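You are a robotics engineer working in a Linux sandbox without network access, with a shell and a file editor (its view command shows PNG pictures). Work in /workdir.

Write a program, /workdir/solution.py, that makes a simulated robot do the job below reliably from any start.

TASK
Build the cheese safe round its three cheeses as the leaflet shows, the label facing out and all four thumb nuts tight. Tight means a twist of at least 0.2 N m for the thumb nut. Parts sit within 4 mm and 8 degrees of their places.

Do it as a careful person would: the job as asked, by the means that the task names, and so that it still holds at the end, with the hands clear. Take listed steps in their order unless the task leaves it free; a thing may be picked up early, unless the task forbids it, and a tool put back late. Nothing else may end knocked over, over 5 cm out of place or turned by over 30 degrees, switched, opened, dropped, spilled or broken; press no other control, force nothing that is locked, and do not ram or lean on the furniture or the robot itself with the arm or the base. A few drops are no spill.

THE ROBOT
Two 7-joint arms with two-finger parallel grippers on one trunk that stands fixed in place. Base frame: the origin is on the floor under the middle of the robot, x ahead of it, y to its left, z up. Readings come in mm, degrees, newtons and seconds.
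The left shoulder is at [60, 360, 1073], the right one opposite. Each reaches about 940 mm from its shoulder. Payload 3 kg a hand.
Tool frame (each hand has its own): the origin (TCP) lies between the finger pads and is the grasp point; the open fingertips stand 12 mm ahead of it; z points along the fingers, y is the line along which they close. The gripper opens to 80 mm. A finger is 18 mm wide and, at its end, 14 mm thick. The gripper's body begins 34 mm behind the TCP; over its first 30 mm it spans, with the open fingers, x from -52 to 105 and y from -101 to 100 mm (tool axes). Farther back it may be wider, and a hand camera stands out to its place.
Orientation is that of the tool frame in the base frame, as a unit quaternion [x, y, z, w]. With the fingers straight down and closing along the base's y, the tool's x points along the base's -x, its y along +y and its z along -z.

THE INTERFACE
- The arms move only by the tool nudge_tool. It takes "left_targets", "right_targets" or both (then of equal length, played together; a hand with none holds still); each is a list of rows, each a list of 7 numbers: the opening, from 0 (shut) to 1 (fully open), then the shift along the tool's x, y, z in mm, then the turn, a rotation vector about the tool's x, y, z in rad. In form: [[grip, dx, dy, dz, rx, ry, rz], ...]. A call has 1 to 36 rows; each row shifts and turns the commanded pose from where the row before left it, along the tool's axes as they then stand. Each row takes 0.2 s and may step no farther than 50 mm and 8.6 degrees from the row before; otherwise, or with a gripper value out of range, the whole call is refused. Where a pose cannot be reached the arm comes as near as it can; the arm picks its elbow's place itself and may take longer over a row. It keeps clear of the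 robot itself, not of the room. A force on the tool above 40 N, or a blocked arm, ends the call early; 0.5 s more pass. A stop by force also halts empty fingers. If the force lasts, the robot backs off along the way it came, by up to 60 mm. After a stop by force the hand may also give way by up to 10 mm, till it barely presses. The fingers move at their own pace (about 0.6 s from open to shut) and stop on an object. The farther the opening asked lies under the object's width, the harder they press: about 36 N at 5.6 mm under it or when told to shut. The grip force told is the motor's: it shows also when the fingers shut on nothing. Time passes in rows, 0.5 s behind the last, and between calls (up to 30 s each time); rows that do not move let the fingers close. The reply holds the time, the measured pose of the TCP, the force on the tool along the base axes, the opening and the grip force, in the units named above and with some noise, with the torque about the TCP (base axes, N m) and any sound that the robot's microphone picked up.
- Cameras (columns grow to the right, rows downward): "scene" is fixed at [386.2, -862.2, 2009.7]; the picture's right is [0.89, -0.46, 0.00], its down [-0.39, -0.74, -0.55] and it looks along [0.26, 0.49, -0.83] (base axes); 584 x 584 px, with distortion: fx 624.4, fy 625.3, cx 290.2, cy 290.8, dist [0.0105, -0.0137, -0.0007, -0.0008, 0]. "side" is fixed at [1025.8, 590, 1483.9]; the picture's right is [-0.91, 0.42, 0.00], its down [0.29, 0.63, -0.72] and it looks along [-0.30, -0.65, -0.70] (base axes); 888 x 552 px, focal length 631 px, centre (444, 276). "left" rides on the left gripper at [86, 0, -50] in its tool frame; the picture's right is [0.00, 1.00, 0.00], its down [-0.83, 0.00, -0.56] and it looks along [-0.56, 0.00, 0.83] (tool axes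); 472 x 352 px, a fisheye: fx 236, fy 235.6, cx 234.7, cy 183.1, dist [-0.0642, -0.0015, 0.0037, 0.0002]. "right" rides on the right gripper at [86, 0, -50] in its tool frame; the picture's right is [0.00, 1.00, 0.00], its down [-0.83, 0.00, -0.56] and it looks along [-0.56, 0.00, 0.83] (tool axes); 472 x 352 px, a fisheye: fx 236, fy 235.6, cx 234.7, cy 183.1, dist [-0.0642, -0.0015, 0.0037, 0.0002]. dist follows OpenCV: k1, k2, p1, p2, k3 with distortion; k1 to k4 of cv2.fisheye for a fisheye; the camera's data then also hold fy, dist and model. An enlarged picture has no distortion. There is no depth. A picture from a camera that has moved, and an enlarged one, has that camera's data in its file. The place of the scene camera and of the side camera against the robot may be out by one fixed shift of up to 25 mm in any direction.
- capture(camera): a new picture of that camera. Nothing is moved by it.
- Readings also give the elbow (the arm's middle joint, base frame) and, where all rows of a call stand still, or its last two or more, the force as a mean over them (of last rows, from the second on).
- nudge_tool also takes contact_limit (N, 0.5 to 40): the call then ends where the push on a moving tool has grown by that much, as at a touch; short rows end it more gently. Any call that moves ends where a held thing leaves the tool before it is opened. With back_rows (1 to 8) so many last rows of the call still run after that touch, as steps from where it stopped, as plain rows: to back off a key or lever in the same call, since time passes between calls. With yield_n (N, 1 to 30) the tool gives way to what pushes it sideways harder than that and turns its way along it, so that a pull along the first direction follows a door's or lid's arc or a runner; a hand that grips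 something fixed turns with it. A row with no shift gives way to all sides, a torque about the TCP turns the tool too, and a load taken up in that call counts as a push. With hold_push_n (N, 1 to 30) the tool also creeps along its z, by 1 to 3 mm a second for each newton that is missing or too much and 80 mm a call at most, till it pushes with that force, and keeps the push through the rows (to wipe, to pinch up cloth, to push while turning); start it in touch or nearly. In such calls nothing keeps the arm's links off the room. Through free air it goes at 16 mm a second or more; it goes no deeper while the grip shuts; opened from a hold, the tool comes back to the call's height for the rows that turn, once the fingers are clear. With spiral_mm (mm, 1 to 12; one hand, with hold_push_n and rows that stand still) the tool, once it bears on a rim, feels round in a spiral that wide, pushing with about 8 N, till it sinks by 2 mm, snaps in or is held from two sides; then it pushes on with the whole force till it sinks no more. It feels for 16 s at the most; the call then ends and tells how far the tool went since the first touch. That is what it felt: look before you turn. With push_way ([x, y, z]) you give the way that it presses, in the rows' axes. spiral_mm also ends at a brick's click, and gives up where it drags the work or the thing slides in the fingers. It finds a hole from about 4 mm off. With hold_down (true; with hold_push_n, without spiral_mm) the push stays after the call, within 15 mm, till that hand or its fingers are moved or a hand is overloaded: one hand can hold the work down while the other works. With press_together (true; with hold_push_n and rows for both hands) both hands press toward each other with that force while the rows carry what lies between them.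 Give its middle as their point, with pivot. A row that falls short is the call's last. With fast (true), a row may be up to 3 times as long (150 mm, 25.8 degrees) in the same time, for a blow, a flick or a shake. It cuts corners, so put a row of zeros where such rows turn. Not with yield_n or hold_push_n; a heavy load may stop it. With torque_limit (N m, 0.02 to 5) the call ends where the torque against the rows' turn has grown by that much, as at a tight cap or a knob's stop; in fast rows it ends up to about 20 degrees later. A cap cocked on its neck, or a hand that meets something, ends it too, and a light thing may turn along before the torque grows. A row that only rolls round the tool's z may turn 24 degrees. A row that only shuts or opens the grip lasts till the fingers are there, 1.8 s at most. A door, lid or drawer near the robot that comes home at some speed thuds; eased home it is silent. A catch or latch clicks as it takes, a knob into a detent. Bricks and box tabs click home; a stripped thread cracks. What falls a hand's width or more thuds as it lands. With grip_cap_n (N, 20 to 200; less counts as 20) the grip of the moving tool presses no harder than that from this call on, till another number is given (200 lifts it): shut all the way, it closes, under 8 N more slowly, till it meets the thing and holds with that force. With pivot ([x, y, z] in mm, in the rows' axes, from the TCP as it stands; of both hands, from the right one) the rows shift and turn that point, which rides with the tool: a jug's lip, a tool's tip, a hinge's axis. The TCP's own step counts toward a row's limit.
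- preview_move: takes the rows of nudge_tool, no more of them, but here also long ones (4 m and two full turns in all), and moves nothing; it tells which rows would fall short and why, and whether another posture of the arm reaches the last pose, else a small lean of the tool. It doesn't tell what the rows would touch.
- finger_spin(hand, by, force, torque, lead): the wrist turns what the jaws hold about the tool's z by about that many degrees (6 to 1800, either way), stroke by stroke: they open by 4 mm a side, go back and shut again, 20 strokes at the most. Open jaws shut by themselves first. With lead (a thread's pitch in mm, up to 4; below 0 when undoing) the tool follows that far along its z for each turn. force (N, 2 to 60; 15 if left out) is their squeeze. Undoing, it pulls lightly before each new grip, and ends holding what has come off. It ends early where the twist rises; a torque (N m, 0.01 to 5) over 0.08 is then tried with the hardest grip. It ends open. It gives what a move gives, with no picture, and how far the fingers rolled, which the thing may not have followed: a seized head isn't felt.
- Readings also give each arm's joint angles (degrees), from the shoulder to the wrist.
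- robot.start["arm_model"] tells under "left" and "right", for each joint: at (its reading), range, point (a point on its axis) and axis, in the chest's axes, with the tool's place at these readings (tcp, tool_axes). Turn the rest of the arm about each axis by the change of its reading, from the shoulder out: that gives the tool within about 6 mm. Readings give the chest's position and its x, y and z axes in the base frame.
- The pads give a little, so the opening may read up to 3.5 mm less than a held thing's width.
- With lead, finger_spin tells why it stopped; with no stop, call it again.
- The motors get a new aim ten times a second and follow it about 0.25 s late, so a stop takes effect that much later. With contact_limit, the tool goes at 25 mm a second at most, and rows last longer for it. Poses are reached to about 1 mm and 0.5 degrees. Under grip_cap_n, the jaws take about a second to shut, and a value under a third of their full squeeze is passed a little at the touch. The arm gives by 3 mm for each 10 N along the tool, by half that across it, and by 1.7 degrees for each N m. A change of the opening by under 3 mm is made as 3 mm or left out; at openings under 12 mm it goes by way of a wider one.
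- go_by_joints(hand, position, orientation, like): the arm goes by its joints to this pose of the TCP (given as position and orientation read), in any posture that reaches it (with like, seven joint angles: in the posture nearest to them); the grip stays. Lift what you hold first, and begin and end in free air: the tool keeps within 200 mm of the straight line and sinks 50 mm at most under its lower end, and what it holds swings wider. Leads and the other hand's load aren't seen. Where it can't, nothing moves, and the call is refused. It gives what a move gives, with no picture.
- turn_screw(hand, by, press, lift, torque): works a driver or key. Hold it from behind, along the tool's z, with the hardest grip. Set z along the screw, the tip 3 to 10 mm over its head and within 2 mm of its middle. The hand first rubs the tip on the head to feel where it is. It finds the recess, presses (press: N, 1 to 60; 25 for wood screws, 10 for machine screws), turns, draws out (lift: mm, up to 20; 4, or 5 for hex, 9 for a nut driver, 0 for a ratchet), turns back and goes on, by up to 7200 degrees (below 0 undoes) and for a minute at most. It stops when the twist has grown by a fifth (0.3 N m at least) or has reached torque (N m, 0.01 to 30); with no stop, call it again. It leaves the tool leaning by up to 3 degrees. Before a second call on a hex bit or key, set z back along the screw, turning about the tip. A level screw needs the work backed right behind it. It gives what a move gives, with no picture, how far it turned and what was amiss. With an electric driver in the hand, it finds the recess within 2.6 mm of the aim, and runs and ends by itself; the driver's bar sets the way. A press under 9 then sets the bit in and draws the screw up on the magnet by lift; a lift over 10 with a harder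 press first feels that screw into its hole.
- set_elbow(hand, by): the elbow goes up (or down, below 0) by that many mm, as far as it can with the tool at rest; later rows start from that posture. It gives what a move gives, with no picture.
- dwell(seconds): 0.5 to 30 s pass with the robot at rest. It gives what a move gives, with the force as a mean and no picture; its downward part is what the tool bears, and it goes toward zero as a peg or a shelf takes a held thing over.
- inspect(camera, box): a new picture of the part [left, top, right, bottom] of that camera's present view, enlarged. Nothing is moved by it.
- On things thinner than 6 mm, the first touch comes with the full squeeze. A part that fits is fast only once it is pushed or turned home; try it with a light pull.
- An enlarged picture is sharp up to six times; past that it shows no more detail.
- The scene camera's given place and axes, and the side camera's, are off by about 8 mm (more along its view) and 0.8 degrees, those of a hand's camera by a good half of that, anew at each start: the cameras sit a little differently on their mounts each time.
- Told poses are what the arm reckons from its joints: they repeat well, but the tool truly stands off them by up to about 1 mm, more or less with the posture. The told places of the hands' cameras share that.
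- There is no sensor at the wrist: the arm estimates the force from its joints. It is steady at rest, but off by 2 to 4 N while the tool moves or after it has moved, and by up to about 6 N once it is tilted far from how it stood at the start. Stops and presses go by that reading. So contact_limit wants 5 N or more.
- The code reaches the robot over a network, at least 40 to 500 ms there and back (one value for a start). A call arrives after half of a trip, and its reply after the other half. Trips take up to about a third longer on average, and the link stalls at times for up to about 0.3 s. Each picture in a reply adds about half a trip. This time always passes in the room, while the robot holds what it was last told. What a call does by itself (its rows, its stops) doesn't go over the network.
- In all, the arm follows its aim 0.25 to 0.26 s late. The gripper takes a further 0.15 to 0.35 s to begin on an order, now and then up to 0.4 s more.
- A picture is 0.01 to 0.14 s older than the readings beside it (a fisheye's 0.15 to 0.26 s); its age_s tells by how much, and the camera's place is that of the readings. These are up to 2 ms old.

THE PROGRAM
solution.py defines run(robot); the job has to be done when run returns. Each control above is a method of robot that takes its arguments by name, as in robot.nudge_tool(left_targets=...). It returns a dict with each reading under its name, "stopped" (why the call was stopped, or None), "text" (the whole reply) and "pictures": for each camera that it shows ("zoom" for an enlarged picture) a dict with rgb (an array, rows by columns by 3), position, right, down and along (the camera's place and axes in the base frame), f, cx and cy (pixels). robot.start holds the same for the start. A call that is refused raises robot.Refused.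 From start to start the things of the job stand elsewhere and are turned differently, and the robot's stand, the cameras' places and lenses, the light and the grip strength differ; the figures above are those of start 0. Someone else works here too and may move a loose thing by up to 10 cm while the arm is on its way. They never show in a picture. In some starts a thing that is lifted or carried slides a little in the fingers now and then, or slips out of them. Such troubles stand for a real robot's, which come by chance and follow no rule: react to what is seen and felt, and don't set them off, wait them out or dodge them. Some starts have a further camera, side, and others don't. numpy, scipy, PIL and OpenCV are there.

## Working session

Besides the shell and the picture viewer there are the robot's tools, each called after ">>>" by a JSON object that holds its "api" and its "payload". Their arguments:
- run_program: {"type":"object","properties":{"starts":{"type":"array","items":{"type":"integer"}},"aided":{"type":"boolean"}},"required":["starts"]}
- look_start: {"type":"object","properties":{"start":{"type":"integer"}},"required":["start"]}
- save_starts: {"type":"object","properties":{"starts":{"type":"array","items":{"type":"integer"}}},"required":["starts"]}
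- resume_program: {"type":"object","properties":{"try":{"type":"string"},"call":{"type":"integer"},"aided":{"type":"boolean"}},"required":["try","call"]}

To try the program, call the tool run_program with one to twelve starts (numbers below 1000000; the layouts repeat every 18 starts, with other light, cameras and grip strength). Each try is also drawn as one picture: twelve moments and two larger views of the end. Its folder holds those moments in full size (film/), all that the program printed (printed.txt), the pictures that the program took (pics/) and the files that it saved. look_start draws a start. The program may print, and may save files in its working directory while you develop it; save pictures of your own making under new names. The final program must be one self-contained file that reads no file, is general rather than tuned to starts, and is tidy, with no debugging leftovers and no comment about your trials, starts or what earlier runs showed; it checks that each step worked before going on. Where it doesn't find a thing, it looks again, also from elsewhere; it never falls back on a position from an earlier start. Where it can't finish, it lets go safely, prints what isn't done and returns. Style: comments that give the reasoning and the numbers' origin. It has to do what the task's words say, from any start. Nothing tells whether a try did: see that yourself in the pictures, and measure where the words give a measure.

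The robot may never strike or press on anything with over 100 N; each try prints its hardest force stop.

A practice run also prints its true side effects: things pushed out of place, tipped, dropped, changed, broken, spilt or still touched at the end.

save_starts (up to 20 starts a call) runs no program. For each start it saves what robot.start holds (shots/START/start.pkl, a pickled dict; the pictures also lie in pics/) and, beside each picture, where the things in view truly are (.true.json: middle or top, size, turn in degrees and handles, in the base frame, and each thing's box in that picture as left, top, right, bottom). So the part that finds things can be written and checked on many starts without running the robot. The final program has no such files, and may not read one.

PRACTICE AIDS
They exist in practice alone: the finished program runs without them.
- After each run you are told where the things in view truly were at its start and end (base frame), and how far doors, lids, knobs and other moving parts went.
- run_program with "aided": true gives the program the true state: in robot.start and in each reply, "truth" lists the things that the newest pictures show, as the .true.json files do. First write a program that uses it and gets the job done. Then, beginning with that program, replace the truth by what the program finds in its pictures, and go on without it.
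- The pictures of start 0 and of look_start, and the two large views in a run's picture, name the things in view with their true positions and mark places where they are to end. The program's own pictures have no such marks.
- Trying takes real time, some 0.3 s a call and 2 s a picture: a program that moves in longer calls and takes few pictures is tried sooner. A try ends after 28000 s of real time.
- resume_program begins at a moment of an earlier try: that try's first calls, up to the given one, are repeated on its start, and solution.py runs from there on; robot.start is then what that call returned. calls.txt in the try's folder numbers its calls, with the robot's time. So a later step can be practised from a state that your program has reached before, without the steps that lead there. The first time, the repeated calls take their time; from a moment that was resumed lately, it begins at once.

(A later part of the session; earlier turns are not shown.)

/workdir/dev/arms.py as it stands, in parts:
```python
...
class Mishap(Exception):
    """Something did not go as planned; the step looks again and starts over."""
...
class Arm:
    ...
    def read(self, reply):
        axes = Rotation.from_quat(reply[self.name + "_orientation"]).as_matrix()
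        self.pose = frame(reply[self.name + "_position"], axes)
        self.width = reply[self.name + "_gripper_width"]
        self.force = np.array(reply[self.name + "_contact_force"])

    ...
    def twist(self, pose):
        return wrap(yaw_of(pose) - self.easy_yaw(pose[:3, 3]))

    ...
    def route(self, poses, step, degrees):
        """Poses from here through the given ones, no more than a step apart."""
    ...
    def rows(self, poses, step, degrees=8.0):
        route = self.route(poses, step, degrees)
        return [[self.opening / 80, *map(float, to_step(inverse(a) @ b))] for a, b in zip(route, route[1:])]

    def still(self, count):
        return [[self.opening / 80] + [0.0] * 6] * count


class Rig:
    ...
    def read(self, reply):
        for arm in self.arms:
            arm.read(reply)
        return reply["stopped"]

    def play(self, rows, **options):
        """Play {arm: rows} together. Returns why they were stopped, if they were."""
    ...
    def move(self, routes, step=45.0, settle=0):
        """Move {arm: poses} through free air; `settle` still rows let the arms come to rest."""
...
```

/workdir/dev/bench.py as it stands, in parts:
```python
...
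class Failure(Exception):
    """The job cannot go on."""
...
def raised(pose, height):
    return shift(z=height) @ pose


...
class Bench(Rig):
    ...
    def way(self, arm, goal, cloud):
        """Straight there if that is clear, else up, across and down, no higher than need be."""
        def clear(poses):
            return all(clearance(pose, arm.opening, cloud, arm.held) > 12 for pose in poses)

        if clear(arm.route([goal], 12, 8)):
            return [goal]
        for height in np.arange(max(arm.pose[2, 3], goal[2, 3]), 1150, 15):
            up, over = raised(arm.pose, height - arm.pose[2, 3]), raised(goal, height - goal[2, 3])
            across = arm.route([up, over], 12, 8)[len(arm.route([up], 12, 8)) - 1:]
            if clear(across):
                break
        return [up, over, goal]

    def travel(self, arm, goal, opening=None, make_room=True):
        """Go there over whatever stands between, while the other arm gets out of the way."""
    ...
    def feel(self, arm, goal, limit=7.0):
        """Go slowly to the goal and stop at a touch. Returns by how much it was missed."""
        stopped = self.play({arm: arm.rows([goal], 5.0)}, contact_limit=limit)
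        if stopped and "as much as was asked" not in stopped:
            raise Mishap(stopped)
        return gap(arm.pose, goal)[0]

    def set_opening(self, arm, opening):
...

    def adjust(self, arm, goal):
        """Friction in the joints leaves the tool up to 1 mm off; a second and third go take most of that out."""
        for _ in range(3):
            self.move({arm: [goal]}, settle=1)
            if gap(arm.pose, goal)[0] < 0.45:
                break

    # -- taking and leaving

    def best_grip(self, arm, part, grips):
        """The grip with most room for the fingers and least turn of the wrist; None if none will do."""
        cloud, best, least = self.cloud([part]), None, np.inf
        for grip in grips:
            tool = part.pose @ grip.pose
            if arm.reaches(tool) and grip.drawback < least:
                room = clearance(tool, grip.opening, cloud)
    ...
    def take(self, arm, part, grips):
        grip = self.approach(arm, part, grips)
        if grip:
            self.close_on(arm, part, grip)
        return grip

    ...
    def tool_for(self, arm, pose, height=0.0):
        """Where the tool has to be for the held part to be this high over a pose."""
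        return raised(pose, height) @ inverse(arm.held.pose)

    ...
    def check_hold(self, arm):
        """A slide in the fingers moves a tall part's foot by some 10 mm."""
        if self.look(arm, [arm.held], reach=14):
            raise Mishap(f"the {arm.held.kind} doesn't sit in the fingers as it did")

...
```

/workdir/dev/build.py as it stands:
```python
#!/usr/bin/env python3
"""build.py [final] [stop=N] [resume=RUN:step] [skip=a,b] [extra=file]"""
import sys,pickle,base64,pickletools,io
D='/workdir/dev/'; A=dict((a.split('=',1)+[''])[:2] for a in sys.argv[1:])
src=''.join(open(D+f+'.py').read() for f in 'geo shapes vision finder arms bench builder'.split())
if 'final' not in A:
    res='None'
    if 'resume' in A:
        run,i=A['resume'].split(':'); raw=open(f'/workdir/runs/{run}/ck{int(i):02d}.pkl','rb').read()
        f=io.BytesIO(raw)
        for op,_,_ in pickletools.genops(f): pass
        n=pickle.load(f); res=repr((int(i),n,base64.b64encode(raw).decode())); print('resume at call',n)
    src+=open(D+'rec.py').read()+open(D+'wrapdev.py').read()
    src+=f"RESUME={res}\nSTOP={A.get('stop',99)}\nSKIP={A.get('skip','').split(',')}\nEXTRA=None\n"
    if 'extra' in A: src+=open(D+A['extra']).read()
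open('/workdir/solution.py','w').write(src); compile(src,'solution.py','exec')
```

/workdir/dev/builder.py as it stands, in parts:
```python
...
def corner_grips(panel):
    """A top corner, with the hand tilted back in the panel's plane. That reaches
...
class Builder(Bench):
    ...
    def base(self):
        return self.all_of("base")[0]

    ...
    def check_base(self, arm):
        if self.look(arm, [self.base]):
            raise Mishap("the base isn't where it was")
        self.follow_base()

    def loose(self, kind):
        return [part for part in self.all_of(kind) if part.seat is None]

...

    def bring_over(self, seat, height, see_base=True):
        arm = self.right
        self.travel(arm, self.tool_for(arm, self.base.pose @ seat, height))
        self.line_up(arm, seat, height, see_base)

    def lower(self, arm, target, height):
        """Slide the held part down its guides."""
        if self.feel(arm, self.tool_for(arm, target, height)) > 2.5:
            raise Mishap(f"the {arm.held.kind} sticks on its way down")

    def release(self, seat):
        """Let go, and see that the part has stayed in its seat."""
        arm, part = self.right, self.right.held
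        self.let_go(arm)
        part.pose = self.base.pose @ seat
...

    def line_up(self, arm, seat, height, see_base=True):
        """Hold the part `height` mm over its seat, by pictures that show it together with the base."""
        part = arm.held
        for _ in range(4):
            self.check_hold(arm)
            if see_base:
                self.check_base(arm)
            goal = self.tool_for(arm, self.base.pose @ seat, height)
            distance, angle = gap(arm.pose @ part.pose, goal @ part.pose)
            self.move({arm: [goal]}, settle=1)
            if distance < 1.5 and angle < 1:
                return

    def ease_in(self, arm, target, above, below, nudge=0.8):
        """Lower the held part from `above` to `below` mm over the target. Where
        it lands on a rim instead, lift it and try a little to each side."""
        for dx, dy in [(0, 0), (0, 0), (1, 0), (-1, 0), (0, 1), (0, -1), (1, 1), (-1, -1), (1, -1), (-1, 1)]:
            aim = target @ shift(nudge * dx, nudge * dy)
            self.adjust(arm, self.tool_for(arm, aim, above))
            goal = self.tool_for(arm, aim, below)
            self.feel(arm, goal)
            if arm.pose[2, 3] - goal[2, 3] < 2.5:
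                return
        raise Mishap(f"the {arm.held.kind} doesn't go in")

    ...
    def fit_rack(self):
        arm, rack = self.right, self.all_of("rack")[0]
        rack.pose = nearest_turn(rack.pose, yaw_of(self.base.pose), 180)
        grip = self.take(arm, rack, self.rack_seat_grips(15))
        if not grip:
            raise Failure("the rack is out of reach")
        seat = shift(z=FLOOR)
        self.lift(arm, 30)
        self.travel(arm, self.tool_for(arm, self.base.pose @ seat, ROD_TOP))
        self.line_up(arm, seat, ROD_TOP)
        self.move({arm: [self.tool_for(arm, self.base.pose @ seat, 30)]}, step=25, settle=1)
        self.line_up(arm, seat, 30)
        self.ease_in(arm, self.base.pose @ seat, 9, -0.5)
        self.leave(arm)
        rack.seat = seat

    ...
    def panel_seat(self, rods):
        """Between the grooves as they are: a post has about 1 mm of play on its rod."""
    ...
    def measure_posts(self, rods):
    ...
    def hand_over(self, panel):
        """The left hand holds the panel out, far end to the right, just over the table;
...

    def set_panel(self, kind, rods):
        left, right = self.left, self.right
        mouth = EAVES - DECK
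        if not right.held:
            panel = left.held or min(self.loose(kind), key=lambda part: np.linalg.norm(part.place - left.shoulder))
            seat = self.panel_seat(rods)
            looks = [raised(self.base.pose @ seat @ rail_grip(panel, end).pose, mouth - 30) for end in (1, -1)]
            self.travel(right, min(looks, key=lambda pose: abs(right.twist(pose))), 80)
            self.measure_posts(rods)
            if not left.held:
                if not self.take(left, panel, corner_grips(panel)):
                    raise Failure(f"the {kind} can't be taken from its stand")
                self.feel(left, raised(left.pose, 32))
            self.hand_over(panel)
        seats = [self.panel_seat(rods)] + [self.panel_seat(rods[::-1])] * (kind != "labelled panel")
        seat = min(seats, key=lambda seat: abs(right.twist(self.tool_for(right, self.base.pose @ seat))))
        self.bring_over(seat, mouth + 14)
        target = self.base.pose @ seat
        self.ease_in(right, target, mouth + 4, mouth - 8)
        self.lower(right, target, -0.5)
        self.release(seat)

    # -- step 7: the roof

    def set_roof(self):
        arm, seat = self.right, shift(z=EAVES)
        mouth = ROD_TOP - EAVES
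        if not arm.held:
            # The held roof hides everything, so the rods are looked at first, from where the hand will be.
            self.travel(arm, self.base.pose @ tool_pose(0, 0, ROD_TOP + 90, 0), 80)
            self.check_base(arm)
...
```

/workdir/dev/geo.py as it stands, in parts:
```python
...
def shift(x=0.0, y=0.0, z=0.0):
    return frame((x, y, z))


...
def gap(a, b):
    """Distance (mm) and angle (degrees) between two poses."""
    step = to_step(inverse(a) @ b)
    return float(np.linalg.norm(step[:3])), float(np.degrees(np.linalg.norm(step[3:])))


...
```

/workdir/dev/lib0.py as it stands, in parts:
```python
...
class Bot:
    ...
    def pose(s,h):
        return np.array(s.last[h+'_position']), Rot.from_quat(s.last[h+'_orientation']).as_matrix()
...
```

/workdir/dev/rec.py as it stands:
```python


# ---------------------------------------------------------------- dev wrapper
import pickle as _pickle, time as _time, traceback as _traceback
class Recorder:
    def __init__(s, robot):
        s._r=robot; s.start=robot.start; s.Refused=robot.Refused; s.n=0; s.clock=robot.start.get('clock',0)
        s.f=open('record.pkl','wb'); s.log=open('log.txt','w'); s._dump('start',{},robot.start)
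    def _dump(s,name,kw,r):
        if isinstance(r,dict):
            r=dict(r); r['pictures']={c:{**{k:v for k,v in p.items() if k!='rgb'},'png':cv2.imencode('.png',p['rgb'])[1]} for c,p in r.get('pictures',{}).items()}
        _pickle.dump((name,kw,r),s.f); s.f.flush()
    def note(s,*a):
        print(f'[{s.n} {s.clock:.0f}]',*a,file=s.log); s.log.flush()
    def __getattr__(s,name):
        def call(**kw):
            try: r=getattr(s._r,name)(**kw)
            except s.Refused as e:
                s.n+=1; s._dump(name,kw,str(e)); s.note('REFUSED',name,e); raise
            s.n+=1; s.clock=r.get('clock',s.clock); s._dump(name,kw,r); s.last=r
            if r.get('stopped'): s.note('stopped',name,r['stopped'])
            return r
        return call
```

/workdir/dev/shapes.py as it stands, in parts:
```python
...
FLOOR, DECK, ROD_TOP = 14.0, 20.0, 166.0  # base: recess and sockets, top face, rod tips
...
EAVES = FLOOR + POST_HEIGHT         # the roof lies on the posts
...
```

```bash
cd /workdir; cut -c1-190 runs/009_start13/log.txt; ls runs/009_start13/ov
```

```text
[63 95] ===== 4 slide the base to the work place
[64 100] play r20 [ 692.7  -510.9   781.8   164.23   -4.47   -0.27] w7.4 g34.6 F[1.3 1.9 0. ] 
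[65 101] play r1 [ 691.5  -512.    781.1   164.23   -4.47   -0.27] w21.2 g0.0 F[-0.8 -0.1 -0.5] 
[66 103] play r7 [ 691.3  -511.4   947.4   164.23   -4.47   -0.27] w21.2 g0.1 F[-2.1 -0.1 -0.6] 
[68 103]   fit base  sup 0.82 d [-0.78  1.12 -0.15 -0.07 -0.08 -0.05] at [ 728.16 -434.66  739.85 -106.05    0.11]
[68 103]   fit rack  sup 0.97 d [ 0.43  0.02 -0.14  0.01 -0.05 -0.09] at [ 726.77 -435.52  753.86 -106.09    0.05]
[68 103] ===== 5 goat cheese
[69 108] play r15 [ 625.8  -208.8   814.9   239.75    0.06    0.1 ] w57.2 g0.0 F[-1.8  0.2  0.4] 
[70 108]   fit goat cheese  sup 1.00 d [-0.07  0.73  0.01  0.    0.   -0.  ] at [ 622.45 -210.79  748.26    0.      0.  ]
[71 110] play r1 [ 624.4  -208.1   796.1   240.16    0.06    0.1 ] w57.2 g0.1 F[-1.8 -0.6  0.3] 
[72 112] play r7 [ 623.9  -207.6   763.2   240.16    0.06    0.1 ] w57.2 g0.2 F[-1.1  0.1  0.1] {'contact_limit': 7.0}
[73 114] play r1 [ 623.8  -207.5   763.5   239.85   -0.26    0.02] w43.4 g9.3 F[-1.   0.  -0.9] 
[74 114] play r1 [ 623.5  -207.5   777.3   239.85   -0.26    0.02] w43.4 g9.3 F[-1.   0.4 -1.5] 
[75 121] play r29 [ 742.4  -387.9   800.8    74.15   -0.34    0.12] w43.4 g9.2 F[-2.4  0.1 -1.1] 
[76 121]   fit goat cheese right sup 0.91 d [ 1.53  0.26  1.38  0.03 -2.39  0.  ] at [  2.06   0.26  13.86  -3.36   0.04 179.98]
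[77 121]   fit base  sup 0.90 d [-0.33  0.    0.36 -0.07  0.   -0.02] at [ 728.25 -434.35  740.21 -106.07    0.07]
[78 123] play r2 [ 741.4  -387.    798.9    73.89    2.09    0.3 ] w43.4 g9.5 F[-1.3  0.7 -1.3] 
[79 123]   fit goat cheese right sup 0.90 d [ 0.17  0.01 -0.09  0.05 -0.89 -0.  ] at [   1.88    0.26   13.94    4.77   -0.12 -179.95]
[80 123]   fit base  sup 0.90 d [ 0.25  0.13 -0.02 -0.05 -0.04  0.06] at [ 728.31 -434.63  740.19 -106.      0.06]
[81 125] play r2 [ 741.9  -386.6   798.7    73.9     2.93    0.09] w43.4 g9.6 F[-1.7  0.5 -1.7] 
[82 126] play r1 [ 741.9  -388.    784.9    73.9     2.86   -0.  ] w43.4 g9.5 F[-1.7  0.4 -0.2] 
[83 127] play r2 [ 742.3  -386.7   778.9    73.9     2.86   -0.  ] w43.4 g9.2 F[-0.9  0.2  1.9] {'contact_limit': 7.0}
[84 129] play r1 [ 742.   -386.9   777.7    73.9     2.86   -0.  ] w58.3 g0.0 F[-1.1  0.4  0.5] 
[85 130] play r3 [ 741.4  -389.1   830.1    73.9     2.86   -0.  ] w58.3 g0.1 F[-2.  -0.4 -1.1] 
[86 130]   fit goat cheese  sup 0.83 d [-0.6   0.64 -0.09 -0.   -0.   -0.  ] at [ 743.44 -384.23  764.87 -106.      0.  ]
[86 130] ===== 6 ashed cheese
[87 136] play r21 [ 618.9  -286.1   833.1   180.23   -0.     -0.34] w55.3 g0.1 F[-1.8 -0.8 -0.6] 
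[88 136]   fit ashed cheese  sup 0.68 d [ 0.74 -0.09 -0.06  0.   -0.    0.  ] at [ 620.51 -285.93  748.12    0.      0.  ]
[89 137] play r1 [ 620.4  -286.9   813.5   179.66    0.11    0.23] w55.3 g0.1 F[-2.4  0.3  0.2] 
[90 140] play r10 [ 621.2  -285.1   765.2   180.23    0.11   -0.11] w55.3 g0.0 F[-1.7  0.2 -1.2] {'contact_limit': 7.0}
[91 141] play r1 [ 621.2  -285.2   765.1   180.23    0.11   -0.11] w41.0 g13.5 F[-1.7  0.1 -1.3] 
[92 142] play r1 [ 620.2  -285.3   780.    180.23    0.11   -0.11] w41.0 g13.5 F[-1.8  0.1 -2.6] 
[93 147] play r22 [ 728.4  -435.6   801.4    73.99    0.11   -0.23] w41.0 g13.6 F[-1.6  0.6 -0.8] 
[94 147]   fit ashed cheese right sup 0.83 d [-0.13  0.13  1.02 -0.02 -0.3   0.  ] at [  0.79   0.13  15.96  -0.66  -0.03 180.01]
[95 147]   fit base  sup 0.91 d [-0.15  0.13  0.04  0.01 -0.06 -0.01] at [ 728.48 -434.52  740.23 -106.01    0.06]
[96 150] play r2 [ 728.7  -434.4   801.1    73.9     0.18   -0.14] w41.0 g13.2 F[-0.9  0.4 -0.5] 
[97 150] play r1 [ 727.5  -435.8   787.7    73.9     0.62    0.25] w41.0 g13.8 F[-2.   0.5 -0.1] 
[98 152] play r2 [ 728.6  -434.7   782.2    73.9     0.18   -0.14] w41.0 g13.2 F[-1.8 -1.2  2.6] {'contact_limit': 7.0}
[99 153] play r1 [ 727.9  -434.9   779.9    73.99    0.18   -0.14] w55.1 g0.0 F[-0.8 -1.1  0.3] 
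[100 154] play r3 [ 727.4  -435.8   847.7    73.9     0.18   -0.14] w55.1 g0.0 F[-0.9 -0.8 -0.9] 
[101 154]   fit ashed cheese  sup 0.82 d [2.22 0.09 0.2  0.   0.   0.  ] at [ 727.95 -436.65  765.23 -106.01    0.01]
[101 154] ===== 7 washed cheese
[102 159] play r18 [ 620.6  -136.8   822.    180.46    0.23   -0.23] w58.1 g0.1 F[-1.4  0.5 -0.3] 
[103 159]   fit washed cheese  sup 1.00 d [ 1.05  0.74 -0.11 -0.   -0.01 -0.  ] at [ 625.78 -135.98  747.97   -0.      0.01]
[104 161] play r1 [ 622.4  -135.8   801.3   179.88   -0.46   -0.12] w58.1 g0.1 F[-2.8 -0.6 -0.1] 
[105 163] play r8 [ 622.9  -136.5   763.8   179.89    0.11    0.11] w58.1 g0.1 F[ 0.3  0.4 -0.1] {'contact_limit': 7.0}
[106 164] play r1 [ 622.9  -136.5   764.    179.89    0.11    0.11] w42.7 g8.9 F[0.4 0.5 0. ] 
[107 165] play r1 [ 622.8  -136.9   778.4   179.89    0.11    0.11] w42.7 g8.5 F[-1.2 -0.4 -0.8] 
[108 171] play r22 [ 715.4  -481.7   801.4    74.31    0.02   -0.16] w42.5 g7.9 F[-1.7  0.5 -0.7] 
[109 171]   fit washed cheese right sup 0.96 d [ 0.45  0.22 -0.13  0.06 -0.2  -0.  ] at [  -3.36    0.22   16.15    0.5    -0.09 -180.01]
[110 171]   fit base  sup 0.94 d [ 0.12  0.54 -0.02 -0.01 -0.   -0.18] at [ 728.96 -434.79  740.21 -106.2     0.01]
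[111 172] play r2 [ 715.   -481.5   801.1    73.74    0.02    0.41] w42.5 g8.3 F[-1.5  0.2 -0.5] 
[112 174] play r1 [ 715.1  -481.3   786.8    73.33    0.6    -0.16] w42.5 g8.3 F[-0.6 -0.3 -1.6] 
[113 175] play r2 [ 715.   -481.2   781.4    73.9     0.02    0.41] w42.5 g7.9 F[-2.3  0.1 -0.4] {'contact_limit': 7.0}
[114 176] play r1 [ 715.2  -480.9   781.1    73.9     0.02    0.41] w57.4 g0.1 F[-2.6 -0.3  0. ] 
[115 177] play r3 [ 715.4  -481.1   838.5    73.9     0.02    0.41] w57.4 g0.2 F[-1.3  1.  -0.7] 
[116 177]   fit washed cheese  sup 0.99 d [-0.8  -0.21  0.1  -0.   -0.   -0.  ] at [ 714.48 -483.9   765.11 -106.2     0.  ]
[116 177] ===== 8 post 1
[117 185] play r32 [619.1  167.8  911.2  283.24  -0.19   0.43] w38.5 g0.0 F[-2.  -1.2 -0.8] 
[118 185]   fit post  sup 0.93 d [ 1.21  0.25 -0.03 -0.   -0.01  1.42] at [620.88 169.89 739.7  104.36   0.01]
[119 186] play r1 [621.   170.   886.   284.13   0.05  -0.25] w38.5 g0.1 F[-1.9 -0.5 -1.4] 
[120 188] play r5 [620.1  169.4  864.1  284.54  -0.     0.  ] w38.5 g0.1 F[-0.9 -0.9 -1.4] {'contact_limit': 7.0}
[121 189] play r1 [621.   169.6  864.9  284.54  -0.07   0.09] w25.7 g35.3 F[-1.7 -1.4 -1.1] 
[122 191] play r1 [620.9  169.2  879.5  284.54  -0.07   0.09] w25.7 g35.0 F[-0.7 -0.8 -2.1] 
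[123 196] play r23 [ 768.4  -545.7  1045.5   253.74    0.25   -0.05] w25.7 g35.5 F[-2.4  0.  -1.4] 
[124 196]   fit post right sup 0.98 d [-0.71 -0.09  0.01 -0.16  0.3  -0.01] at [   0.55   -0.09  125.18   -0.57    0.26 -180.01]
[125 196]   fit base  sup 0.80 d [ 0.09  0.04 -0.3   0.06 -0.12  0.18] at [ 728.97 -434.88  739.92 -106.01    0.13]
[126 198] play r2 [ 770.1  -545.4  1045.5   253.74   -0.32   -0.05] w25.7 g35.0 F[-1.6 -1.9 -1.9] 
[127 198]   fit post right sup 0.99 d [ 0.04  0.08  0.03  0.05 -0.03  0.05] at [  0.51  -0.01 125.15   0.52  -0.18 179.97]
[128 198]   fit base  sup 0.81 d [-0.69  0.14 -0.13  0.08 -0.05 -0.04] at [ 729.29 -434.26  739.79 -106.05    0.09]
[129 200] play r2 [ 770.4  -544.5  1045.5   254.15   -0.23   -0.11] w25.7 g34.5 F[-1.5 -1.2 -1.5] 
[130 201] play r2 [ 770.   -545.3  1034.8   253.74   -0.32   -0.05] w25.7 g35.3 F[-1.1 -0.6 -1.1] 
[131 202] play r2 [ 770.   -545.2  1034.9   253.74   -0.32   -0.05] w25.7 g35.3 F[-1.  -0.6 -1. ] 
[132 204] play r3 [ 771.   -544.8  1022.7   254.15   -0.39   -0.14] w25.7 g35.4 F[-1.3 -0.4  0. ] {'contact_limit': 7.0}
[133 210] play r27 [ 771.4  -543.4   891.3   254.15   -0.23   -0.11] w25.7 g34.9 F[-2.  -0.7 -0.5] {'contact_limit': 7.0}
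[133 210] EXC Traceback (most recent call last):
  File "solution.py", line 1709, in run
    b.carry_out(step)
    ~~~~~~~~~~~^^^^^^
  File "solution.py", line 1315, in carry_out
    step()
    ~~~~^^
  File "solution.py", line 1535, in set_post
    self.lower(arm, target, 10)
    ~~~~~~~~~~^^^^^^^^^^^^^^^^^
  File "solution.py", line 1447, in lower
    raise Mishap(f"the {arm.held.kind} sticks on its way down")
<run_path>.Mishap: the post sticks on its way down

0068_base.jpg
0070_goat.jpg
0076_goat.jpg
0077_base.jpg
0079_goat.jpg
0080_base.jpg
0086_goat.jpg
0088_ashed.jpg
0094_ashed.jpg
0095_base.jpg
0101_ashed.jpg
0103_washed.jpg
0109_washed.jpg
0110_base.jpg
0116_washed.jpg
0118_post.jpg
0124_post.jpg
0125_base.jpg
0127_post.jpg
0128_base.jpg
```

View /workdir/runs/009_start13/film.png

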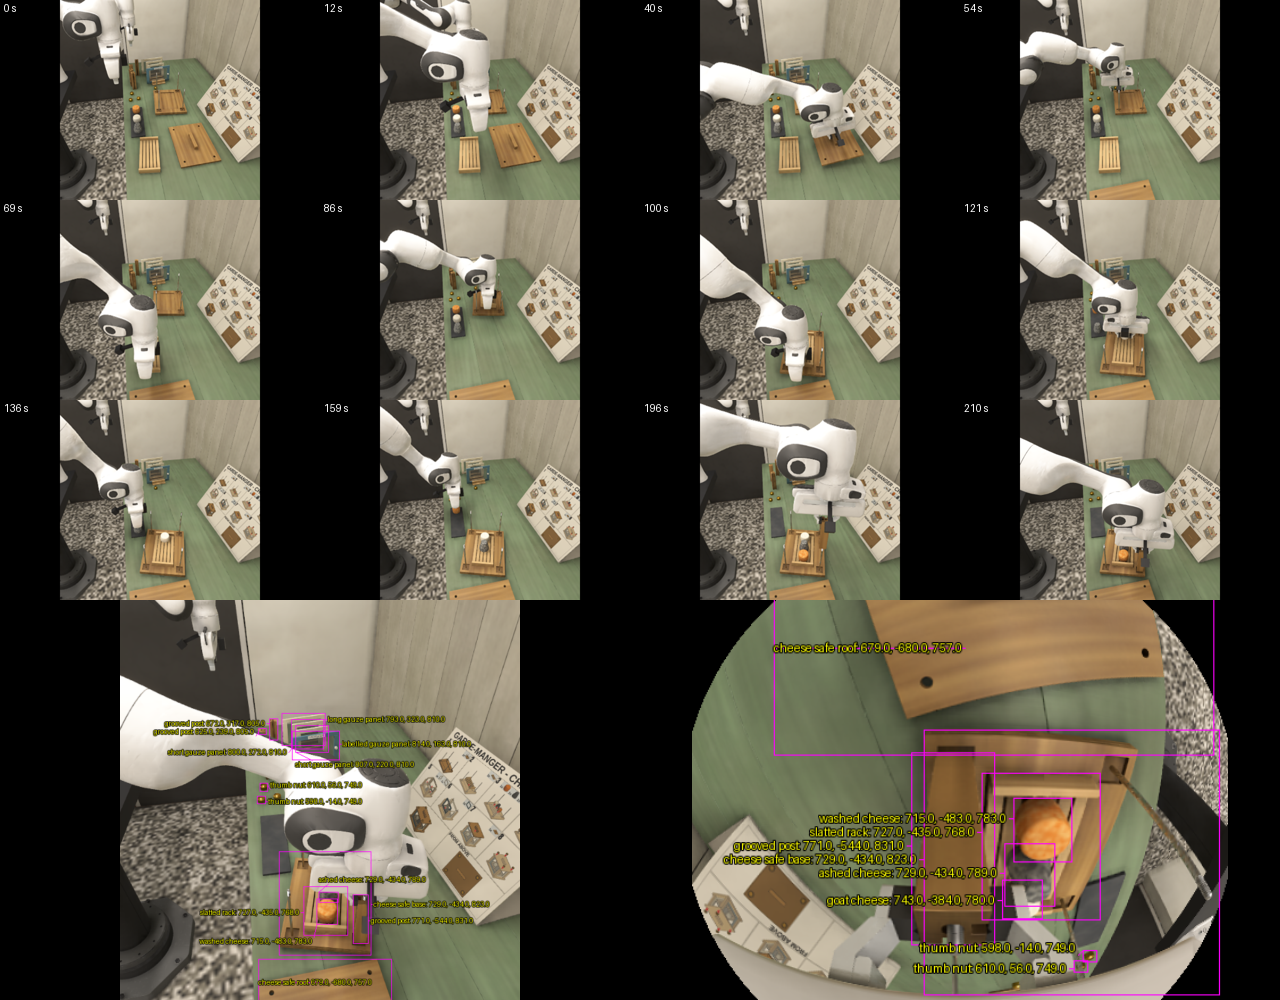

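```bash
cd /workdir/dev && python3 - <<'EOF'
s=open('bench.py').read()
s=s.replace('''        """Go slowly to the goal and stop at a touch. Returns by how much it was missed."""
        stopped = self.play({arm: arm.rows([goal], 5.0)}, contact_limit=limit)
        if stopped and "as much as was asked" not in stopped:
            raise Mishap(stopped)
        return gap(arm.pose, goal)[0]
''','''        """Go slowly to the goal and stop at a touch. Returns how far before the goal that came, 0 if none did."""
        stopped = self.play({arm: arm.rows([goal], 5.0) + arm.still(1)}, contact_limit=limit)
        if stopped and "as much as was asked" not in stopped:
            raise Mishap(stopped)
        return gap(arm.pose, goal)[0] if stopped else 0.0
''')
a=s.index("    def adjust(self"); b=s.index("    # -- taking and leaving")
s=s[:a]+'''    def sink_to(self, arm, goal):
        """Friction in the joints leaves the tool about 1 mm off, the same for as long as it
        keeps its direction. So of two short moves down, the second makes up for it."""
        for height in (10, 5, 0):
            if height < 10 or gap(arm.pose, raised(goal, height))[0] > 2.5:
                self.move({arm: [raised(goal, height)]}, settle=1)

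'''+s[b:]
open('bench.py','w').write(s)

b=open('builder.py').read()
a=b.index("    def bring_over("); e=b.index("    def lower(")
b=b[:a]+'''    def bring_over(self, seat, height, see_base=True):
        """Hold the part `height` mm over its seat, by pictures of how it sits in the fingers and of the base."""
        arm = self.right
        for _ in range(3):
            self.travel(arm, self.tool_for(arm, self.base.pose @ seat, height))
            before = self.tool_for(arm, self.base.pose @ seat)
            self.check_hold(arm)
            if see_base:
                self.check_base(arm)
            distance, angle = gap(before, self.tool_for(arm, self.base.pose @ seat))
            if distance < 3 and angle < 2:
                return

'''+b[e:]
a=b.index("    def line_up("); e=b.index("    def ease_in(")
b=b[:a]+b[e:]
b=b.replace('''            self.adjust(arm, self.tool_for(arm, aim, above))
            goal = self.tool_for(arm, aim, below)
            self.feel(arm, goal)
            if arm.pose[2, 3] - goal[2, 3] < 2.5:
                return
''','''            self.sink_to(arm, self.tool_for(arm, aim, above))
            if self.feel(arm, self.tool_for(arm, aim, below)) < 2.5:
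                return
''')
b=b.replace('''        self.travel(arm, self.tool_for(arm, self.base.pose @ seat, ROD_TOP))
        self.line_up(arm, seat, ROD_TOP)
        self.move({arm: [self.tool_for(arm, self.base.pose @ seat, 30)]}, step=25, settle=1)
        self.line_up(arm, seat, 30)
''','''        self.bring_over(seat, ROD_TOP)
        self.move({arm: [self.tool_for(arm, self.base.pose @ seat, 19)]}, step=25, settle=1)
        self.check_hold(arm)
        self.check_base(arm)
''')
b=b.replace('''        self.lower(arm, target, 10)
        self.ease_in(arm, target, 9, -0.5)
''','''        self.lower(arm, target, 19)
        self.ease_in(arm, target, 9, -0.5)
''')
a=b.index("    def set_panel("); e=b.index("    # -- step 7")
b=b[:a]+'''    def set_panel(self, kind, rods):
        left, right = self.left, self.right
        if not right.held:
            panel = left.held or min(self.loose(kind), key=lambda part: np.linalg.norm(part.place - left.shoulder))
            if not left.held:
                if not self.take(left, panel, corner_grips(panel)):
                    raise Failure(f"the {kind} can't be taken from its stand")
                self.feel(left, raised(left.pose, 32))
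            self.hand_over(panel)
        if kind != "labelled panel":
            rods = min((rods, rods[::-1]), key=lambda rods: abs(
                right.twist(self.tool_for(right, self.base.pose @ self.panel_seat(rods)))))
        mouth = EAVES - DECK
        # Right over its slot the panel would hide one of the posts.
        seat = self.panel_seat(rods)
        aside = shift(*-45 * seat[:2, 3] / np.linalg.norm(seat[:2, 3])) @ seat
        self.bring_over(aside, mouth + 36)
        self.measure_posts(rods)
        seat = self.panel_seat(rods)
        self.bring_over(seat, mouth + 14, see_base=False)
        target = self.base.pose @ seat
        self.ease_in(right, target, mouth + 4, mouth - 8)
        self.check_hold(right)
        self.lower(right, target, -0.5)
        self.release(seat)

'''+b[e:]
b=b.replace('''        self.check_base(arm)
        tops =''','''        tops =''')
open('builder.py','w').write(b)

s=open('bench.py').read()
s=s.replace('''        if clear(arm.route([goal], 12, 8)):
            return [goal]
''','''        if gap(arm.pose, goal)[0] < 15 or clear(arm.route([goal], 12, 8)):
            return [goal]
''')
open('bench.py','w').write(s)
EOF
./build.py resume=009_start13:8 stop=13 "skip=post 3,post 4"
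```

```text
resume at call 116
```

>>> {"api": "resume_program", "payload": {"try": "009_start13", "call": 116}}

```text
start 13: the program ran to its end; ended at 316 s after 89 calls; force stops 0; side effects: none; picture: runs/010_start13/film.png
truly, at the start (base frame, mm): cheese safe base middle [836.0, -78.0, 823.0], turned -96.0 degrees; grooved post middle [632.0, 123.0, 805.0], turned -81.0 degrees; grooved post middle [622.0, 169.0, 805.0], turned 104.0 degrees; grooved post middle [625.0, 239.0, 805.0], turned -4.0 degrees; grooved post middle [672.0, 317.0, 805.0], turned 176.0 degrees; slatted rack middle [659.0, -440.0, 754.0], turned -97.0 degrees; goat cheese middle [623.0, -211.0, 763.0], turned -92.0 degrees; ashed cheese middle [621.0, -286.0, 772.0], turned -92.0 degrees; washed cheese middle [625.0, -136.0, 766.0], turned -92.0 degrees; long gauze panel middle [793.0, 323.0, 810.0], turned 8.0 degrees; short gauze panel middle [800.0, 272.0, 810.0], turned 8.0 degrees; short gauze panel middle [807.0, 220.0, 810.0], turned 8.0 degrees; labelled gauze panel middle [814.0, 163.0, 810.0], turned 8.0 degrees; cheese safe roof middle [876.0, -413.0, 757.0], turned -90.0 degrees; thumb nut middle [598.0, -14.0, 749.0], turned -105.0 degrees; thumb nut middle [610.0, 56.0, 749.0], turned -120.0 degrees
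truly, at the end (base frame, mm): cheese safe base middle [731.0, -436.0, 823.0], turned -107.0 degrees; grooved post middle [825.0, -365.0, 819.0], turned 163.0 degrees; grooved post middle [770.0, -547.0, 819.0], turned 72.0 degrees; grooved post middle [625.0, 239.0, 805.0], turned -4.0 degrees; grooved post middle [672.0, 317.0, 805.0], turned 176.0 degrees; slatted rack middle [729.0, -437.0, 768.0], turned -107.0 degrees; goat cheese middle [743.0, -384.0, 780.0], turned 102.0 degrees; ashed cheese middle [729.0, -436.0, 789.0], turned 162.0 degrees; washed cheese middle [715.0, -483.0, 783.0], turned 159.0 degrees; long gauze panel middle [798.0, -455.0, 822.0], turned -107.0 degrees; short gauze panel middle [800.0, 271.0, 810.0], turned 8.0 degrees; short gauze panel middle [807.0, 219.0, 810.0], turned 7.0 degrees; labelled gauze panel middle [814.0, 162.0, 810.0], turned 8.0 degrees; cheese safe roof middle [679.0, -680.0, 757.0], turned -180.0 degrees; thumb nut middle [598.0, -14.0, 749.0], turned -105.0 degrees; thumb nut middle [610.0, 56.0, 749.0], turned -120.0 degrees
8 post 1 40; 9 post 2 39; 
FAILED long panel Mishap("the long panel doesn't sit right")
```

```bash
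cd /workdir; cut -c1-170 runs/010_start13/log.txt; ls runs/010_start13/ov
```

```text
[116 177] ===== 8 post 1
[117 184] play r32 [623.4  168.8  907.4  282.91   0.29  -0.36] w38.5 g0.0 F[-1.8 -0.4 -0.9] 
[118 184]   fit post  sup 0.95 d [ 0.69  0.09 -0.01 -0.   -0.01  1.52] at [621.15 169.43 739.72 104.45   0.01]
[119 186] play r1 [621.1  169.4  886.5  284.22  -0.57  -0.01] w38.5 g0.0 F[-1.2 -0.2 -1.6] 
[120 188] play r6 [620.7 170.  865.2 284.7   0.2   0.3] w38.5 g0.1 F[ 0.1 -0.5  0.4] {'contact_limit': 7.0}
[121 189] play r1 [620.9  170.   865.5  284.54   0.41   0.03] w25.7 g35.6 F[-1.7 -1.   1.6] 
[122 190] play r1 [621.4  169.   879.5  284.54   0.34   0.12] w25.7 g35.5 F[-1.5  0.  -1. ] 
[123 196] play r23 [ 770.2  -543.9  1046.7   253.74    0.34   -0.11] w25.7 g35.1 F[-1.3  0.6 -1.2] 
[124 196]   fit post right sup 0.99 d [-0.22 -0.41  0.09 -0.32  0.09 -0.06] at [  -0.06   -0.41  125.69    0.53    0.5  -179.95]
[125 196]   fit base  sup 0.82 d [-0.24  1.8   0.49  0.01  0.02 -1.15] at [ 730.75 -435.06  740.71 -107.35    0.02]
[126 198] play r2 [ 769.6  -546.2  1041.3   252.91    0.34   -0.11] w25.7 g35.4 F[-0.4 -1.4 -0.4] 
[127 199] play r2 [ 769.7  -546.1  1035.9   252.6     0.49   -0.5 ] w25.7 g35.0 F[-0.7 -1.2  0.1] 
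[128 200] play r4 [ 769.1  -545.8  1024.3   252.6     0.49   -0.5 ] w25.7 g34.9 F[-0.7 -0.5 -0.2] {'contact_limit': 7.0}
[129 206] play r26 [ 771.3  -546.7   899.6   252.59   -0.23   -0.12] w25.7 g34.8 F[-2.3  0.8 -1.1] {'contact_limit': 7.0}
[130 208] play r2 [ 770.1  -546.3   894.9   252.59    0.32    0.05] w25.7 g35.4 F[-0.8  0.5 -0.8] 
[131 209] play r2 [ 769.6  -546.4   889.1   253.17    0.32   -0.53] w25.7 g35.2 F[ 0.  -0.3 -0.1] 
[132 210] stopped nudge_tool stopped in row 3 (right hand): the force on the tool changed by as much as was asked; the commanded pose now lies on the row's line, as far a
[132 210] play r3 [ 769.9  -546.5   885.1   252.6     0.39   -0.43] w25.7 g35.0 F[-1.2 -1.5  0.1] {'contact_limit': 7.0}
[133 211] play r2 [ 770.   -546.3   899.3   252.6     0.33   -0.52] w25.7 g34.7 F[-1.  -0.3 -1.4] 
[134 212] play r2 [ 769.9  -546.3   894.3   252.6     0.33   -0.52] w25.7 g35.5 F[-0.9 -0.5 -0.5] 
[135 214] play r2 [ 769.5  -546.    889.2   253.07    0.32    0.05] w25.7 g34.5 F[-0.9 -0.3 -0.3] 
[136 215] play r3 [ 770.1  -545.7   879.5   252.59    0.37   -0.27] w25.7 g35.1 F[-1.1 -1.1 -0.3] {'contact_limit': 7.0}
[137 216] play r1 [ 770.1  -545.7   879.5   252.59    0.3    -0.36] w38.9 g0.0 F[-1.8 -0.8  0.1] 
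[138 217] play r2 [ 769.7  -545.3   925.4   252.59    0.44   -0.18] w38.9 g0.0 F[-0.7 -0.6 -0.4] 
[139 217]   fit post  sup 0.93 d [-0.17  0.25 -0.23 -0.03 -0.01 -0.46] at [ 768.95 -546.7   754.46   72.2     0.03]
[139 217] ===== 9 post 2
[140 222] play r19 [632.   123.6  911.4  279.17  -0.24   0.1 ] w38.9 g0.1 F[-0.8 -0.8 -1.3] 
[141 222]   fit post  sup 0.98 d [-0.18 -0.18 -0.   -0.02 -0.04 -0.15] at [631.87 123.58 739.52 -80.87   0.05]
[142 224] play r1 [632.6  122.7  887.6  279.08   0.09   0.07] w38.9 g0.0 F[-0.9  0.2  0.5] 
[143 226] play r6 [631.3  123.7  863.7  279.24  -0.04  -0.48] w38.9 g0.1 F[-1.5 -0.3  0.1] {'contact_limit': 7.0}
[144 227] play r1 [631.4  123.6  863.6  279.08  -0.04  -0.48] w25.9 g35.1 F[-1.5 -0.3  0. ] 
[145 228] play r1 [631.7  123.7  878.6  279.08  -0.04  -0.48] w25.9 g35.2 F[-0.7  0.  -1.6] 
[146 233] play r21 [ 826.8  -364.2  1045.8   163.09   -0.34   -0.05] w25.9 g35.0 F[-1.4  0.1 -1.7] 
[147 233]   fit post right sup 0.98 d [-0.04  0.27  0.16  0.2  -0.15  0.17] at [  0.14  -0.27 123.91   0.2    0.23  -0.17]
[148 233]   fit base  sup 0.88 d [ 1.39 -0.34 -0.21 -0.08 -0.08  0.23] at [ 730.01 -436.28  740.49 -107.12    0.12]
[149 235] play r2 [ 825.3  -366.2  1044.7   162.62   -0.45   -0.07] w25.9 g35.1 F[-0.5 -0.2 -1.4] 
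[150 236] play r2 [ 824.4  -365.9  1038.4   162.64    0.11    0.02] w25.9 g34.5 F[-1.9 -2.  -0.3] 
[151 238] play r2 [ 824.6  -366.   1034.9   162.64    0.13   -0.1 ] w25.9 g35.1 F[-1.  -0.4  0. ] 
[152 239] play r4 [ 824.8  -365.7  1021.6   162.75   -0.37   -0.64] w25.9 g34.8 F[-1.8 -0.4  0.6] {'contact_limit': 7.0}
[153 245] play r26 [ 825.3  -366.9   896.8   162.62    0.13   -0.1 ] w25.9 g34.5 F[-0.9 -0.2  0.3] {'contact_limit': 7.0}
[154 246] play r2 [ 824.9  -365.6   892.3   162.75   -0.52    0.38] w25.9 g35.6 F[-0.2 -0.8 -0.6] 
[155 247] play r2 [ 824.5  -366.2   887.5   162.75    0.07   -0.45] w25.9 g34.8 F[-0.7 -0.1 -0.8] 
[156 249] stopped nudge_tool stopped in row 3 (right hand): the force on the tool changed by as much as was asked; the commanded pose now lies on the row's line, as far a
[156 249] play r3 [ 825.1  -365.9   883.2   162.75    0.15   -0.21] w25.9 g35.1 F[-1.8  0.3  0. ] {'contact_limit': 7.0}
[157 250] play r2 [ 824.4  -366.7   897.2   162.75   -0.06   -0.36] w25.9 g35.3 F[-0.7  1.  -1.1] 
[158 251] play r2 [ 824.6  -365.3   892.3   162.64   -0.02    0.11] w25.9 g35.3 F[-0.9 -0.5  0. ] 
[159 252] play r2 [ 824.8  -367.    887.6   162.75   -0.51   -0.43] w25.9 g34.7 F[-1.  -0.4  0.2] 
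[160 254] play r3 [ 825.2  -366.    877.6   162.75   -0.02    0.11] w25.9 g34.9 F[-0.8 -0.1 -0.5] {'contact_limit': 7.0}
[161 255] play r1 [ 825.2  -365.5   877.6   162.75   -0.13    0.1 ] w39.1 g0.1 F[-0.9  0.2  0.1] 
[162 256] play r3 [ 825.   -365.6   922.    162.75   -0.13    0.1 ] w39.1 g0.0 F[-1.3 -0.7 -0.1] 
[163 256]   fit post  sup 0.96 d [ 0.16 -0.51 -0.22  0.    0.01  0.22] at [ 824.9  -365.54  754.03  163.1     0.01]
[163 256] ===== 12 long panel
[164 260] play l8 [692.5  310.4  898.6  187.52 -34.88  -0.16] w18.5 g0.1 F[-1.2  0.7  1.6] r10 [ 480.1  -419.7  1060.9   179.89    0.11   -0.11] w39.1 g0.0 F[-1.8 -0.4 -1
[165 260]   fit long panel  sup 0.79 d [-2.03 -1.4   0.02  0.   -0.01 -0.85] at [790.2  321.83 748.13   6.71   0.01]
[166 261] play l1 [697.4  311.3  889.   186.78 -35.45   0.12] w18.5 g0.0 F[-0.9  0.9 -0.4] 
[167 264] play l8 [715.   312.   860.9  186.72 -34.98  -0.05] w18.5 g0.1 F[-0.9 -0.3  0.4] {'contact_limit': 7.0}
[168 265] play l1 [714.9  312.2  860.9  186.72 -34.98  -0.05] w6.5 g34.5 F[-0.8  0.3  0.9] 
[169 268] play l8 [716.   312.7  893.1  186.72 -34.88  -0.05] w6.5 g35.1 F[-1.1  0.5  1.8] {'contact_limit': 7.0}
[170 272] play l20 [558.5   55.8  902.9   89.91 -34.9   -0.03] w6.5 g34.7 F[ 0.1 -0.8 -1.3] 
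[171 272]   fit long panel left sup 0.92 d [ 5.62 -0.98  3.59  0.1  -2.61 -0.7 ] at [  -4.2    -0.98  136.2   -49.97    0.18 -172.22]
[172 275] play r8 [ 530.9  -126.5   991.8   204.11    0.89    2.51] w19.1 g0.1 F[-0.8 -0.3 -1.4] 
[174 278] play r10 [556.1  -63.3  958.1  269.59   2.59   0.01] w19.1 g0.0 F[-2.  -0.1 -0.1] 
[175 278]   fit long panel  sup 0.55 d [-3.27  1.21 -2.3   0.23  1.55  0.46] at [558.72 -22.41 791.15 -90.31   1.05]
[176 280] play r1 [557.7  -65.4  931.9  269.51   1.13   0.33] w19.1 g0.1 F[-1.9  0.  -1.4] 
[177 282] play r6 [557.9  -64.4  910.1  269.35   0.56   0.41] w19.1 g0.0 F[-0.8 -0.2  0.1] {'contact_limit': 7.0}
[178 284] play r1 [558.1  -64.6  910.2  269.51   0.57   0.41] w5.8 g34.6 F[-0.5 -0.4  0.5] 
[179 285] play l1 [559.2   55.8  903.1   89.72 -34.9   -0.09] w19.4 g0.0 F[-0.5 -1.2  0.4] 
[180 287] play l3 [558.9   81.8  940.1   89.72 -34.9   -0.09] w19.4 g0.2 F[-0.6 -0.5 -0.4] 
[181 291] play r16 [ 742.6  -485.3  1039.9   252.91   -0.18    0.14] w5.8 g34.9 F[-0.9  0.3 -0.9] l14 [ 480.    419.7  1058.8   180.34    0.34   -0.  ] w19.4 g0.1 F[-0.5 
[182 291]   fit long panel right sup 0.57 d [17.25 -0.12 -5.82 -0.01 -7.96 -0.29] at [-26.08   0.12 124.32  -0.01   8.37   0.29]
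[183 291]   fit base  sup 0.90 d [-0.23  1.11 -0.28  0.11 -0.06  0.03] at [ 731.14 -436.39  740.22 -107.09    0.13]
[184 293] play r3 [ 742.1  -486.   1039.7   253.36   -8.26   -0.14] w5.8 g35.0 F[-1.4  0.2 -0.9] 
[185 293]   fit long panel right sup 0.89 d [-17.25  -0.36   6.34  -0.31   9.12  -0.18] at [-44.07   0.4  120.56  -0.28  -0.74   0.49]
[186 293]   fit base  sup 0.81 d [-0.45 -1.01 -0.09 -0.02 -0.01 -0.03] at [ 730.31 -435.66  740.12 -107.12    0.02]
[187 295] play r3 [ 741.3  -482.8  1042.    253.32    0.85    0.37] w5.8 g35.6 F[-1.3 -0.5 -0.5] 
[188 295]   fit long panel right sup 0.73 d [15.12 -0.59 -7.26 -0.21 -6.59  0.04] at [-29.05   1.16 128.01  -0.52   5.85   0.43]
[189 295]   fit base  sup 0.86 d [-0.03  0.44  0.13  0.08 -0.02  0.04] at [ 730.74 -435.77  740.26 -107.08    0.08]
[191 295]   fit post  sup 0.95 d [ 0.51 -0.03 -0.07 -0.    0.05 -1.1 ] at [ 825.06 -364.8   754.03  162.03    0.05]
[191 295]   fit post  sup 0.91 d [ 0.75  0.03 -0.13 -0.03  0.    0.89] at [ 769.63 -546.5   754.03   73.35    0.03]
[192 299] play r5 [ 785.2  -495.8  1022.3   253.43   -5.92    0.7 ] w5.8 g35.4 F[-0.8 -0.8 -0.5] 
[193 299]   fit long panel right sup 0.79 d [-7.78  0.96  4.67  0.46  3.72  0.01] at [-37.26   0.09 124.17  -0.04   2.13   0.41]
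[194 300] play r2 [ 785.2  -495.6  1021.3   253.74   -2.25    0.25] w5.8 g34.9 F[-1.8 -0.6 -0.5] 
[195 300]   fit long panel right sup 0.94 d [-5.69 -0.49  7.87 -0.1   3.27  0.27] at [-43.24   0.54 116.52  -0.13  -1.15   0.15]
[196 302] play r2 [ 785.2  -494.7  1016.4   252.91    1.21    0.1 ] w5.8 g35.2 F[-1.6 -0.4 -0.3] 
[197 302]   fit long panel right sup 0.94 d [ 0.04 -0.13  1.52 -0.02  0.36  0.06] at [-43.17   0.66 115.01  -0.15  -1.51   0.08]
[198 304] play r2 [ 786.5  -494.6  1008.7   253.42    1.69    0.17] w5.8 g35.4 F[-0.7  0.9 -0.7] 
[199 305] play r2 [ 785.7  -493.6  1004.5   252.91    1.19    0.26] w5.8 g35.4 F[-1.6 -1.4 -0.1] 
[200 306] play r4 [ 785.1  -494.4   992.2   252.91    1.7     0.17] w5.8 g34.9 F[-2.  -1.1 -0.4] {'contact_limit': 7.0}
[201 306]   fit long panel right sup 0.95 d [ 3.15  0.29 -1.54  0.08 -1.33 -0.12] at [-40.06   0.39 116.63  -0.08  -0.18   0.2 ]
[202 312] play r25 [ 786.   -494.7   880.1   253.58    0.55    0.16] w5.8 g34.8 F[-2.8 -3.1  5.4] {'contact_limit': 7.0}
[203 314] play r1 [ 786.   -494.6   880.1   253.58    0.55    0.16] w18.7 g0.0 F[-1.3  0.1  0.4] 
[204 315] play r2 [ 786.3  -493.1   923.2   253.58    0.05    0.25] w18.7 g0.1 F[-2.3  1.  -0.7] 
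[205 315]   fit long panel  sup 0.62 d [ 5.01 -0.34 -0.   -0.04  0.    0.35] at [ 795.45 -460.31  760.35 -106.58    0.04]
[205 315] EXC Traceback (most recent call last):
  File "solution.py", line 1705, in run
    b.carry_out(step)
    ~~~~~~~~~~~^^^^^^
  File "solution.py", line 1315, in carry_out
    step()
    ~~~~^^
  File "solution.py", line 1604, in set_panel
    self.release(seat)
    ~~~~~~~~~~~~^^^^^^
  File "solution.py", line 1465, in release
    raise Mishap(f"the {part.kind} doesn't sit right")
<run_path>.Mishap: the long panel doesn't sit right

0118_post.jpg
0124_post.jpg
0125_base.jpg
0139_post.jpg
0141_post.jpg
0147_post.jpg
0148_base.jpg
0163_post.jpg
0165_long.jpg
0171_long.jpg
0175_long.jpg
0182_long.jpg
0183_base.jpg
0185_long.jpg
0186_base.jpg
0188_long.jpg
0189_base.jpg
0191_post.jpg
0193_long.jpg
0195_long.jpg
0197_long.jpg
0201_long.jpg
0205_long.jpg
```

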